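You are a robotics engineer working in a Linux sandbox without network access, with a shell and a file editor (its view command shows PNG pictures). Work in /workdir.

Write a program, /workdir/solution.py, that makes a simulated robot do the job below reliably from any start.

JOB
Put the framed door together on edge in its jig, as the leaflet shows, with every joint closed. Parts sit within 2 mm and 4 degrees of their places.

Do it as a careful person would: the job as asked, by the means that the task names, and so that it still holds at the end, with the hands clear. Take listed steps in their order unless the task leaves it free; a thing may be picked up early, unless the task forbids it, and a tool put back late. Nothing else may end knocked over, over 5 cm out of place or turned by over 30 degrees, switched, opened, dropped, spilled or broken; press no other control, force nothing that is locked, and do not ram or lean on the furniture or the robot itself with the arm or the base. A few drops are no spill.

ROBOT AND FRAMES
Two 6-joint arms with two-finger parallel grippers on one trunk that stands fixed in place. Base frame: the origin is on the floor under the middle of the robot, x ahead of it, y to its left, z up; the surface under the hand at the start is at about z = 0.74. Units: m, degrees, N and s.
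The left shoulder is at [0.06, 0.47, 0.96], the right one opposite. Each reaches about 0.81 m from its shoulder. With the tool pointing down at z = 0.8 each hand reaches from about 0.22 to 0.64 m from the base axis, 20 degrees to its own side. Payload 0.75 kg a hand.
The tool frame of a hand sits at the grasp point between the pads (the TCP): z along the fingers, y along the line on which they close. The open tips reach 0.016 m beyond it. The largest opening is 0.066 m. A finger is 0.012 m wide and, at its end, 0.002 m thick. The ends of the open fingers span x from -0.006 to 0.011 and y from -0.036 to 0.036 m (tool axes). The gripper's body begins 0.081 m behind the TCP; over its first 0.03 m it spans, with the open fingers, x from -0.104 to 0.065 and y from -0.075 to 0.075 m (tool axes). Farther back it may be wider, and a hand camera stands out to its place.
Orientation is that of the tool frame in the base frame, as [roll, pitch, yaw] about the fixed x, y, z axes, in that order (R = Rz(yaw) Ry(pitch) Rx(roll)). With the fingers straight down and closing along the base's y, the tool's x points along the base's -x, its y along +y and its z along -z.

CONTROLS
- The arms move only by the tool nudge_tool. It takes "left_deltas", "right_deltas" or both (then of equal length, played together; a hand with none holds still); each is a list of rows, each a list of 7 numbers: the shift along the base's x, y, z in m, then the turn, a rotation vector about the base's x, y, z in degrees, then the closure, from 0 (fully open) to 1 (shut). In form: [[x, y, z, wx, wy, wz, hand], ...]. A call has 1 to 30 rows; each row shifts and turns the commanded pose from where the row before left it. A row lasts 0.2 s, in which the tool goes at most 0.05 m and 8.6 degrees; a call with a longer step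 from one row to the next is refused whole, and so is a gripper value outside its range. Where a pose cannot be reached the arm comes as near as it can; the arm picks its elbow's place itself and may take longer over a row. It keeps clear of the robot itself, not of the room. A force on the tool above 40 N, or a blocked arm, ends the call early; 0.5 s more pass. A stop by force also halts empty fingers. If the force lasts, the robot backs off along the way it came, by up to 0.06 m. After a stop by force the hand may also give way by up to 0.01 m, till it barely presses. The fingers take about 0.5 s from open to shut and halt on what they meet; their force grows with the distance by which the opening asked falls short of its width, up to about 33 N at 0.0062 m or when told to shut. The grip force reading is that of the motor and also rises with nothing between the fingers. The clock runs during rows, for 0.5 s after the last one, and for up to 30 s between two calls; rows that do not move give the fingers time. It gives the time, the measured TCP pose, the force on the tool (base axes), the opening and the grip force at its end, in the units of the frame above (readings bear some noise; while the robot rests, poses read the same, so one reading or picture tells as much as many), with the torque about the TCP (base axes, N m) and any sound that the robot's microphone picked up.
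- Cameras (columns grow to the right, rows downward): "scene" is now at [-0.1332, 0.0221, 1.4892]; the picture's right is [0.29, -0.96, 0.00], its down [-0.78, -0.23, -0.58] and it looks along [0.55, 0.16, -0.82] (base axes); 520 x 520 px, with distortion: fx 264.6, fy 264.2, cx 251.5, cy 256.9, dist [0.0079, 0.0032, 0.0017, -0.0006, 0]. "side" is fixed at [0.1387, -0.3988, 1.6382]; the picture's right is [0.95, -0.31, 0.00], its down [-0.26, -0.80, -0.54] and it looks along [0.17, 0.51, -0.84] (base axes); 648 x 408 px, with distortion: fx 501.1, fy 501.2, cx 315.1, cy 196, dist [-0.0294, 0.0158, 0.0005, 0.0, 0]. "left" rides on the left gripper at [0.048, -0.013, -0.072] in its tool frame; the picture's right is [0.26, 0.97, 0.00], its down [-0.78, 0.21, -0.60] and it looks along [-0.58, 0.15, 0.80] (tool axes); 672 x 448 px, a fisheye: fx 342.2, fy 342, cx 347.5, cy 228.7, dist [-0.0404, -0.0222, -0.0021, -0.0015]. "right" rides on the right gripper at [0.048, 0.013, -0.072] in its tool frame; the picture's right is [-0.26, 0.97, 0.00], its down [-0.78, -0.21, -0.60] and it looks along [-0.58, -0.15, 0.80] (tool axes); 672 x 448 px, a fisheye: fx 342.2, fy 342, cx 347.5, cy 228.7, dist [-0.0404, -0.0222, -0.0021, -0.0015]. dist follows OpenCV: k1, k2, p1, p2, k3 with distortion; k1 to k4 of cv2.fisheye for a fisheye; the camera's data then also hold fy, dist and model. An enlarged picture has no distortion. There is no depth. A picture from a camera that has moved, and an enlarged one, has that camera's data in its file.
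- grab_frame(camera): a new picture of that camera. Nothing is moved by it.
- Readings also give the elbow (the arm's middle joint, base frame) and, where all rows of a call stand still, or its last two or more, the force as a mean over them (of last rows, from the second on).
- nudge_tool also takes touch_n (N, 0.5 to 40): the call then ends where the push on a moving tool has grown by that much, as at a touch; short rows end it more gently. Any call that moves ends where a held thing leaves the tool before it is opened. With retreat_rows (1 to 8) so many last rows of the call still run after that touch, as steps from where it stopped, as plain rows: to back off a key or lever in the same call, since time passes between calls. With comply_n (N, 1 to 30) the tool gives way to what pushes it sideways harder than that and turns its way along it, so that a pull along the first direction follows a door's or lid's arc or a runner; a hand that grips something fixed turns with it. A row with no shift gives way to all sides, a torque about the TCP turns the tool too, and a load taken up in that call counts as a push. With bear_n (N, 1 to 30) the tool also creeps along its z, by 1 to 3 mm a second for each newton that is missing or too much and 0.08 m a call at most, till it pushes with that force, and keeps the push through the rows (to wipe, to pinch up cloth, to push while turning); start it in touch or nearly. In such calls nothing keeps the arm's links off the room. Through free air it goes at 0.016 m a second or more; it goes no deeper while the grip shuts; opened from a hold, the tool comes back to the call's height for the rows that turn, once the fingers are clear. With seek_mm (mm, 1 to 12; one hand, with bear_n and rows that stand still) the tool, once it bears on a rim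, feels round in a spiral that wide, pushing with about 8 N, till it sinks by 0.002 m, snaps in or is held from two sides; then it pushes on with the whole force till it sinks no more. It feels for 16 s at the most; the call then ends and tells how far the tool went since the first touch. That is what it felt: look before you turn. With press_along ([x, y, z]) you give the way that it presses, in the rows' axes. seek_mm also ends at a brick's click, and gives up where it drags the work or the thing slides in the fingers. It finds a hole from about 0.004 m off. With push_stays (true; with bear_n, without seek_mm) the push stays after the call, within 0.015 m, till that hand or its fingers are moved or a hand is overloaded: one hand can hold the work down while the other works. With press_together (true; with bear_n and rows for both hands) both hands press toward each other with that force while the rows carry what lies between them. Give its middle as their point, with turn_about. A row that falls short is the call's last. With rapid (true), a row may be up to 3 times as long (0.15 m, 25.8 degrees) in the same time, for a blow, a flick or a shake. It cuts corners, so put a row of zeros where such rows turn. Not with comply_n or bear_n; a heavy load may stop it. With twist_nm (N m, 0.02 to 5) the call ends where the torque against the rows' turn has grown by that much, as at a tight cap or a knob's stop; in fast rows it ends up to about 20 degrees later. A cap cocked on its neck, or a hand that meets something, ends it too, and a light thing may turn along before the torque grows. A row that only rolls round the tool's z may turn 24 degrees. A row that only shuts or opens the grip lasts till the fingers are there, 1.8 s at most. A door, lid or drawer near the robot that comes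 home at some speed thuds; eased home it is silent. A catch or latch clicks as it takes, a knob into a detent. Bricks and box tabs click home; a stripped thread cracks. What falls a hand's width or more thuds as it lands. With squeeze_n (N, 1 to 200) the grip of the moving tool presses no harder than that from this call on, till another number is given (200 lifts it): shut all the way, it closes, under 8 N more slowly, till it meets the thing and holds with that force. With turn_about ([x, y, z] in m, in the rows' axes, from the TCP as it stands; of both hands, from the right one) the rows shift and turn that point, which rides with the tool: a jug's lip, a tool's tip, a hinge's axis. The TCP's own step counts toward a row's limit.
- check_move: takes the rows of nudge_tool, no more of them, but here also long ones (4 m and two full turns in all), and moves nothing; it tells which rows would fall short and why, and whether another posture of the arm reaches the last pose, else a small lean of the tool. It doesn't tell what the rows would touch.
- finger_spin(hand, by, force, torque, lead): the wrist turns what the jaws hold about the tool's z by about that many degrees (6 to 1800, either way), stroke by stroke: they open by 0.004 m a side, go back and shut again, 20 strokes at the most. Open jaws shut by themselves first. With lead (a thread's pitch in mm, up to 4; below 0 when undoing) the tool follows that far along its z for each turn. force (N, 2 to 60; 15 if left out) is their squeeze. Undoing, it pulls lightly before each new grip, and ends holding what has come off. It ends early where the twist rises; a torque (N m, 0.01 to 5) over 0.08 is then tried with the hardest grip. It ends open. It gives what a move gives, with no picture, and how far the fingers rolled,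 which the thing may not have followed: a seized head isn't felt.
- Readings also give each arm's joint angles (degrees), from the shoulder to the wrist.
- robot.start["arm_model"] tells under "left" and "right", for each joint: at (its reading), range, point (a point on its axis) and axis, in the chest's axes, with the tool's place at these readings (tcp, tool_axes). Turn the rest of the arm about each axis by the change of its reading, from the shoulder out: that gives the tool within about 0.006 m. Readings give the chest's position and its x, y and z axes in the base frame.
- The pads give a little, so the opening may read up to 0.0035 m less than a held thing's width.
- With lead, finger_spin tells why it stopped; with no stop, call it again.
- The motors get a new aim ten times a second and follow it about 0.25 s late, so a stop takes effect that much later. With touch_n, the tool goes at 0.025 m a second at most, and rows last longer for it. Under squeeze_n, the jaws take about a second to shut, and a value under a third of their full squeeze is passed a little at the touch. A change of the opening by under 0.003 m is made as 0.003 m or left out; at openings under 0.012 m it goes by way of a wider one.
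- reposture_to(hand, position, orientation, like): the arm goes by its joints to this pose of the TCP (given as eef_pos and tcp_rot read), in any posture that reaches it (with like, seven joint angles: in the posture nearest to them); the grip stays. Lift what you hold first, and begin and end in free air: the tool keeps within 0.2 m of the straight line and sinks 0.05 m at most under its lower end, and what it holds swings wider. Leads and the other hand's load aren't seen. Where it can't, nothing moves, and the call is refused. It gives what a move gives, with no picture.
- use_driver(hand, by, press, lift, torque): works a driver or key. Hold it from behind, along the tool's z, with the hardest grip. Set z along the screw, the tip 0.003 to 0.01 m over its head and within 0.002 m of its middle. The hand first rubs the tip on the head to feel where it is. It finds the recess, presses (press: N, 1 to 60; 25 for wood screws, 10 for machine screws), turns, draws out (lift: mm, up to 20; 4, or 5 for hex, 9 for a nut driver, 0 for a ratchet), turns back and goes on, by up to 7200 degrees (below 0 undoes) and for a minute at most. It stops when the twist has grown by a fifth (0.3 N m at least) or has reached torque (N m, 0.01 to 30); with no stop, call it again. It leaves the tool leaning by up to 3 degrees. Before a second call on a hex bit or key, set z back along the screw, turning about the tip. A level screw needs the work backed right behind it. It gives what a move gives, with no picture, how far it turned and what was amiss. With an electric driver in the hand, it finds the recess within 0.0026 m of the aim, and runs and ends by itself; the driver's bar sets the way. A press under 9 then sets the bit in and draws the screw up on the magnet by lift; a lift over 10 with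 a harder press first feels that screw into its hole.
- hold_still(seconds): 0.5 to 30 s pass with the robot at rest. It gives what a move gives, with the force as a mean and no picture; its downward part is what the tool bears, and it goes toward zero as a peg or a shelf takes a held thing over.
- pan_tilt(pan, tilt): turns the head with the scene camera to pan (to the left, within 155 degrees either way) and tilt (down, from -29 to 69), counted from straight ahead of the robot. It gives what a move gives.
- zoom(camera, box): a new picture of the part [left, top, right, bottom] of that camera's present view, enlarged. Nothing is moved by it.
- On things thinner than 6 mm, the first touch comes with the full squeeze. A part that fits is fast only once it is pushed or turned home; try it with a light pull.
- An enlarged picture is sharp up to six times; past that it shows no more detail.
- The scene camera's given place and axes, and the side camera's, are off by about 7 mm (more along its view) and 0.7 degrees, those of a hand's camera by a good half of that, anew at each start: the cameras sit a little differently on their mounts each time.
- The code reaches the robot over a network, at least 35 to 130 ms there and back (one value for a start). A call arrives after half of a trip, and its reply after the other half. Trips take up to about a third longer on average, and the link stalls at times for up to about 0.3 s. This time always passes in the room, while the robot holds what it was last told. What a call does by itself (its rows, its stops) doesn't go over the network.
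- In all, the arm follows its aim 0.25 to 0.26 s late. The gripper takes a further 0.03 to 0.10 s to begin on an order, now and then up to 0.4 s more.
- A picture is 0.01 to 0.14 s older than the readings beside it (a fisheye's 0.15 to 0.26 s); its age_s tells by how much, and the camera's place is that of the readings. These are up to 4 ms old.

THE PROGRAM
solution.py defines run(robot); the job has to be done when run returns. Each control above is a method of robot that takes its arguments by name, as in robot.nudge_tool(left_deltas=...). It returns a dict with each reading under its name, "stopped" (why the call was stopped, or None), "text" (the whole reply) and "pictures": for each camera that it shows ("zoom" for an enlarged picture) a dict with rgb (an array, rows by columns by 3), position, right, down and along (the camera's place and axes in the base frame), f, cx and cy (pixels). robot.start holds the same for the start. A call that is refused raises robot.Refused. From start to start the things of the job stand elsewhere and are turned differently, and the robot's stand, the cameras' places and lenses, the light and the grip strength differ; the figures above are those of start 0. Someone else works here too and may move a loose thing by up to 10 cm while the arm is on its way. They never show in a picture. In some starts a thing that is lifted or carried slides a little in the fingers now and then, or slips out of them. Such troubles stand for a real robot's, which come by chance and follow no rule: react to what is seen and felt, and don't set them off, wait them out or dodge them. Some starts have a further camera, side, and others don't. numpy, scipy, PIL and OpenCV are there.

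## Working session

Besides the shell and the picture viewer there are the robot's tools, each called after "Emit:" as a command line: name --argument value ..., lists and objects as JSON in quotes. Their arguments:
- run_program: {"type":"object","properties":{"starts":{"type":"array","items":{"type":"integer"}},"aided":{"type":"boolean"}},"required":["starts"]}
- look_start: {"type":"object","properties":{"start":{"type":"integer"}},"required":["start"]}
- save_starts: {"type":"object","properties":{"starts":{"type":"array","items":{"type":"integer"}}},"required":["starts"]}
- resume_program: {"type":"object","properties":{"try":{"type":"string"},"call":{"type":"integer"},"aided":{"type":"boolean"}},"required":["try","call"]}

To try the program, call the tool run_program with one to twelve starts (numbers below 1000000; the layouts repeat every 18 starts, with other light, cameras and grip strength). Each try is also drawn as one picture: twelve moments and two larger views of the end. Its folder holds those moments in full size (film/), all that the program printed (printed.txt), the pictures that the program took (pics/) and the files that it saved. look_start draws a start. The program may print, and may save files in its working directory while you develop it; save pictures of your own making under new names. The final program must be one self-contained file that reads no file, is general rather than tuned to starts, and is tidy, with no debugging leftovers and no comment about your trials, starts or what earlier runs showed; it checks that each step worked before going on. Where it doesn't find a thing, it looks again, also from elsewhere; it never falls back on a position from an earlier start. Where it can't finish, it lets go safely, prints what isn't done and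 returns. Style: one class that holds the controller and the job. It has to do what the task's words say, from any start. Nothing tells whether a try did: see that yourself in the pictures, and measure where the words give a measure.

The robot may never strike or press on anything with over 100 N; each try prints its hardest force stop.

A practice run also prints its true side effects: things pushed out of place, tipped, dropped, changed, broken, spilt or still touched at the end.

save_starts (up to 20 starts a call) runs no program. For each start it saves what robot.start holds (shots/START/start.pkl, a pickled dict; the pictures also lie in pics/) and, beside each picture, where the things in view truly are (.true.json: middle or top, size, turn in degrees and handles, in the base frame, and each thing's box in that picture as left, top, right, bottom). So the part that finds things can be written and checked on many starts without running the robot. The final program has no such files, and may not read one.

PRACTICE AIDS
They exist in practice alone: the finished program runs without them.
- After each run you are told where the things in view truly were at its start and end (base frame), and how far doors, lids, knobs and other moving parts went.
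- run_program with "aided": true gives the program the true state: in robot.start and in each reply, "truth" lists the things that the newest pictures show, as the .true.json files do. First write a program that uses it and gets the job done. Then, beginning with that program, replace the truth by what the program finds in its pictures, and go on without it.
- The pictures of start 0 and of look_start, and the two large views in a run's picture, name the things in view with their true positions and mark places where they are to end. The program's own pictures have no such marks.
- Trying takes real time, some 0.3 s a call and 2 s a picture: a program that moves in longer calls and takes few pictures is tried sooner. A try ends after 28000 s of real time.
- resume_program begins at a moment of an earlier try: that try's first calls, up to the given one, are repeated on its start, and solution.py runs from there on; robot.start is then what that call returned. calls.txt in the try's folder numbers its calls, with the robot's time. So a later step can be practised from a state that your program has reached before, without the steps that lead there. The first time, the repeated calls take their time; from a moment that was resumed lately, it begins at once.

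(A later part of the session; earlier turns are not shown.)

View /workdir/joints_039.png

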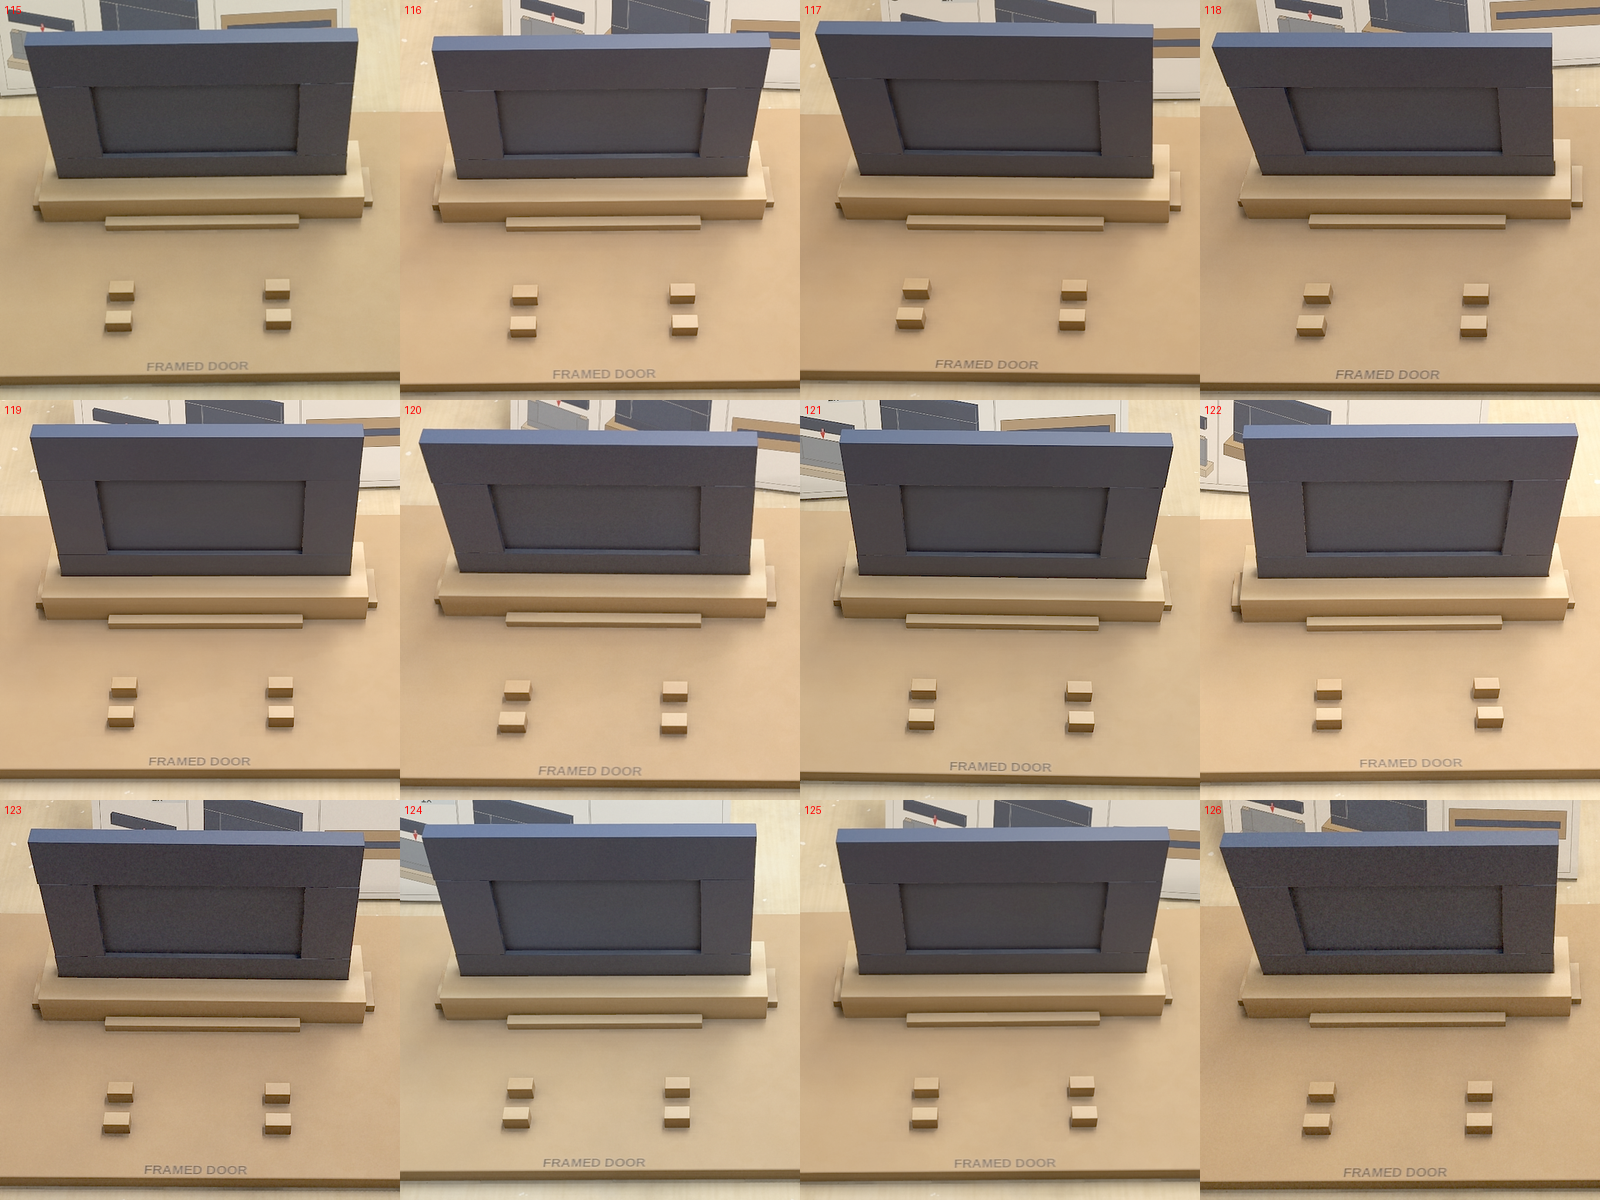

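View /workdir/rails_039.png

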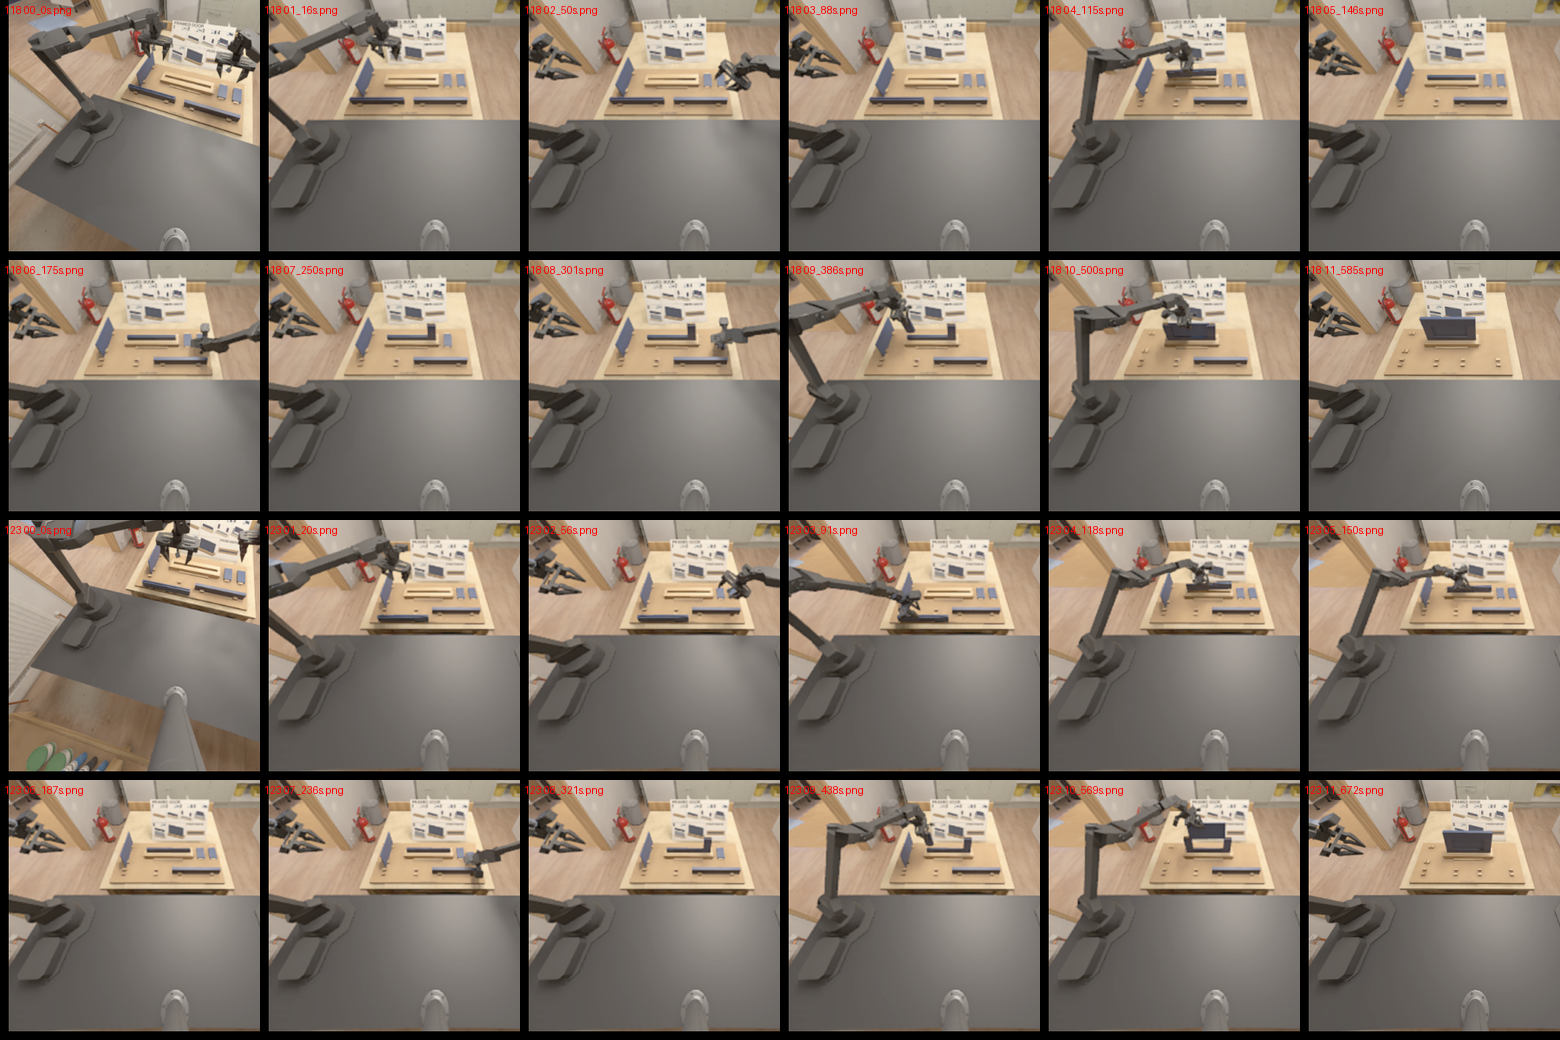

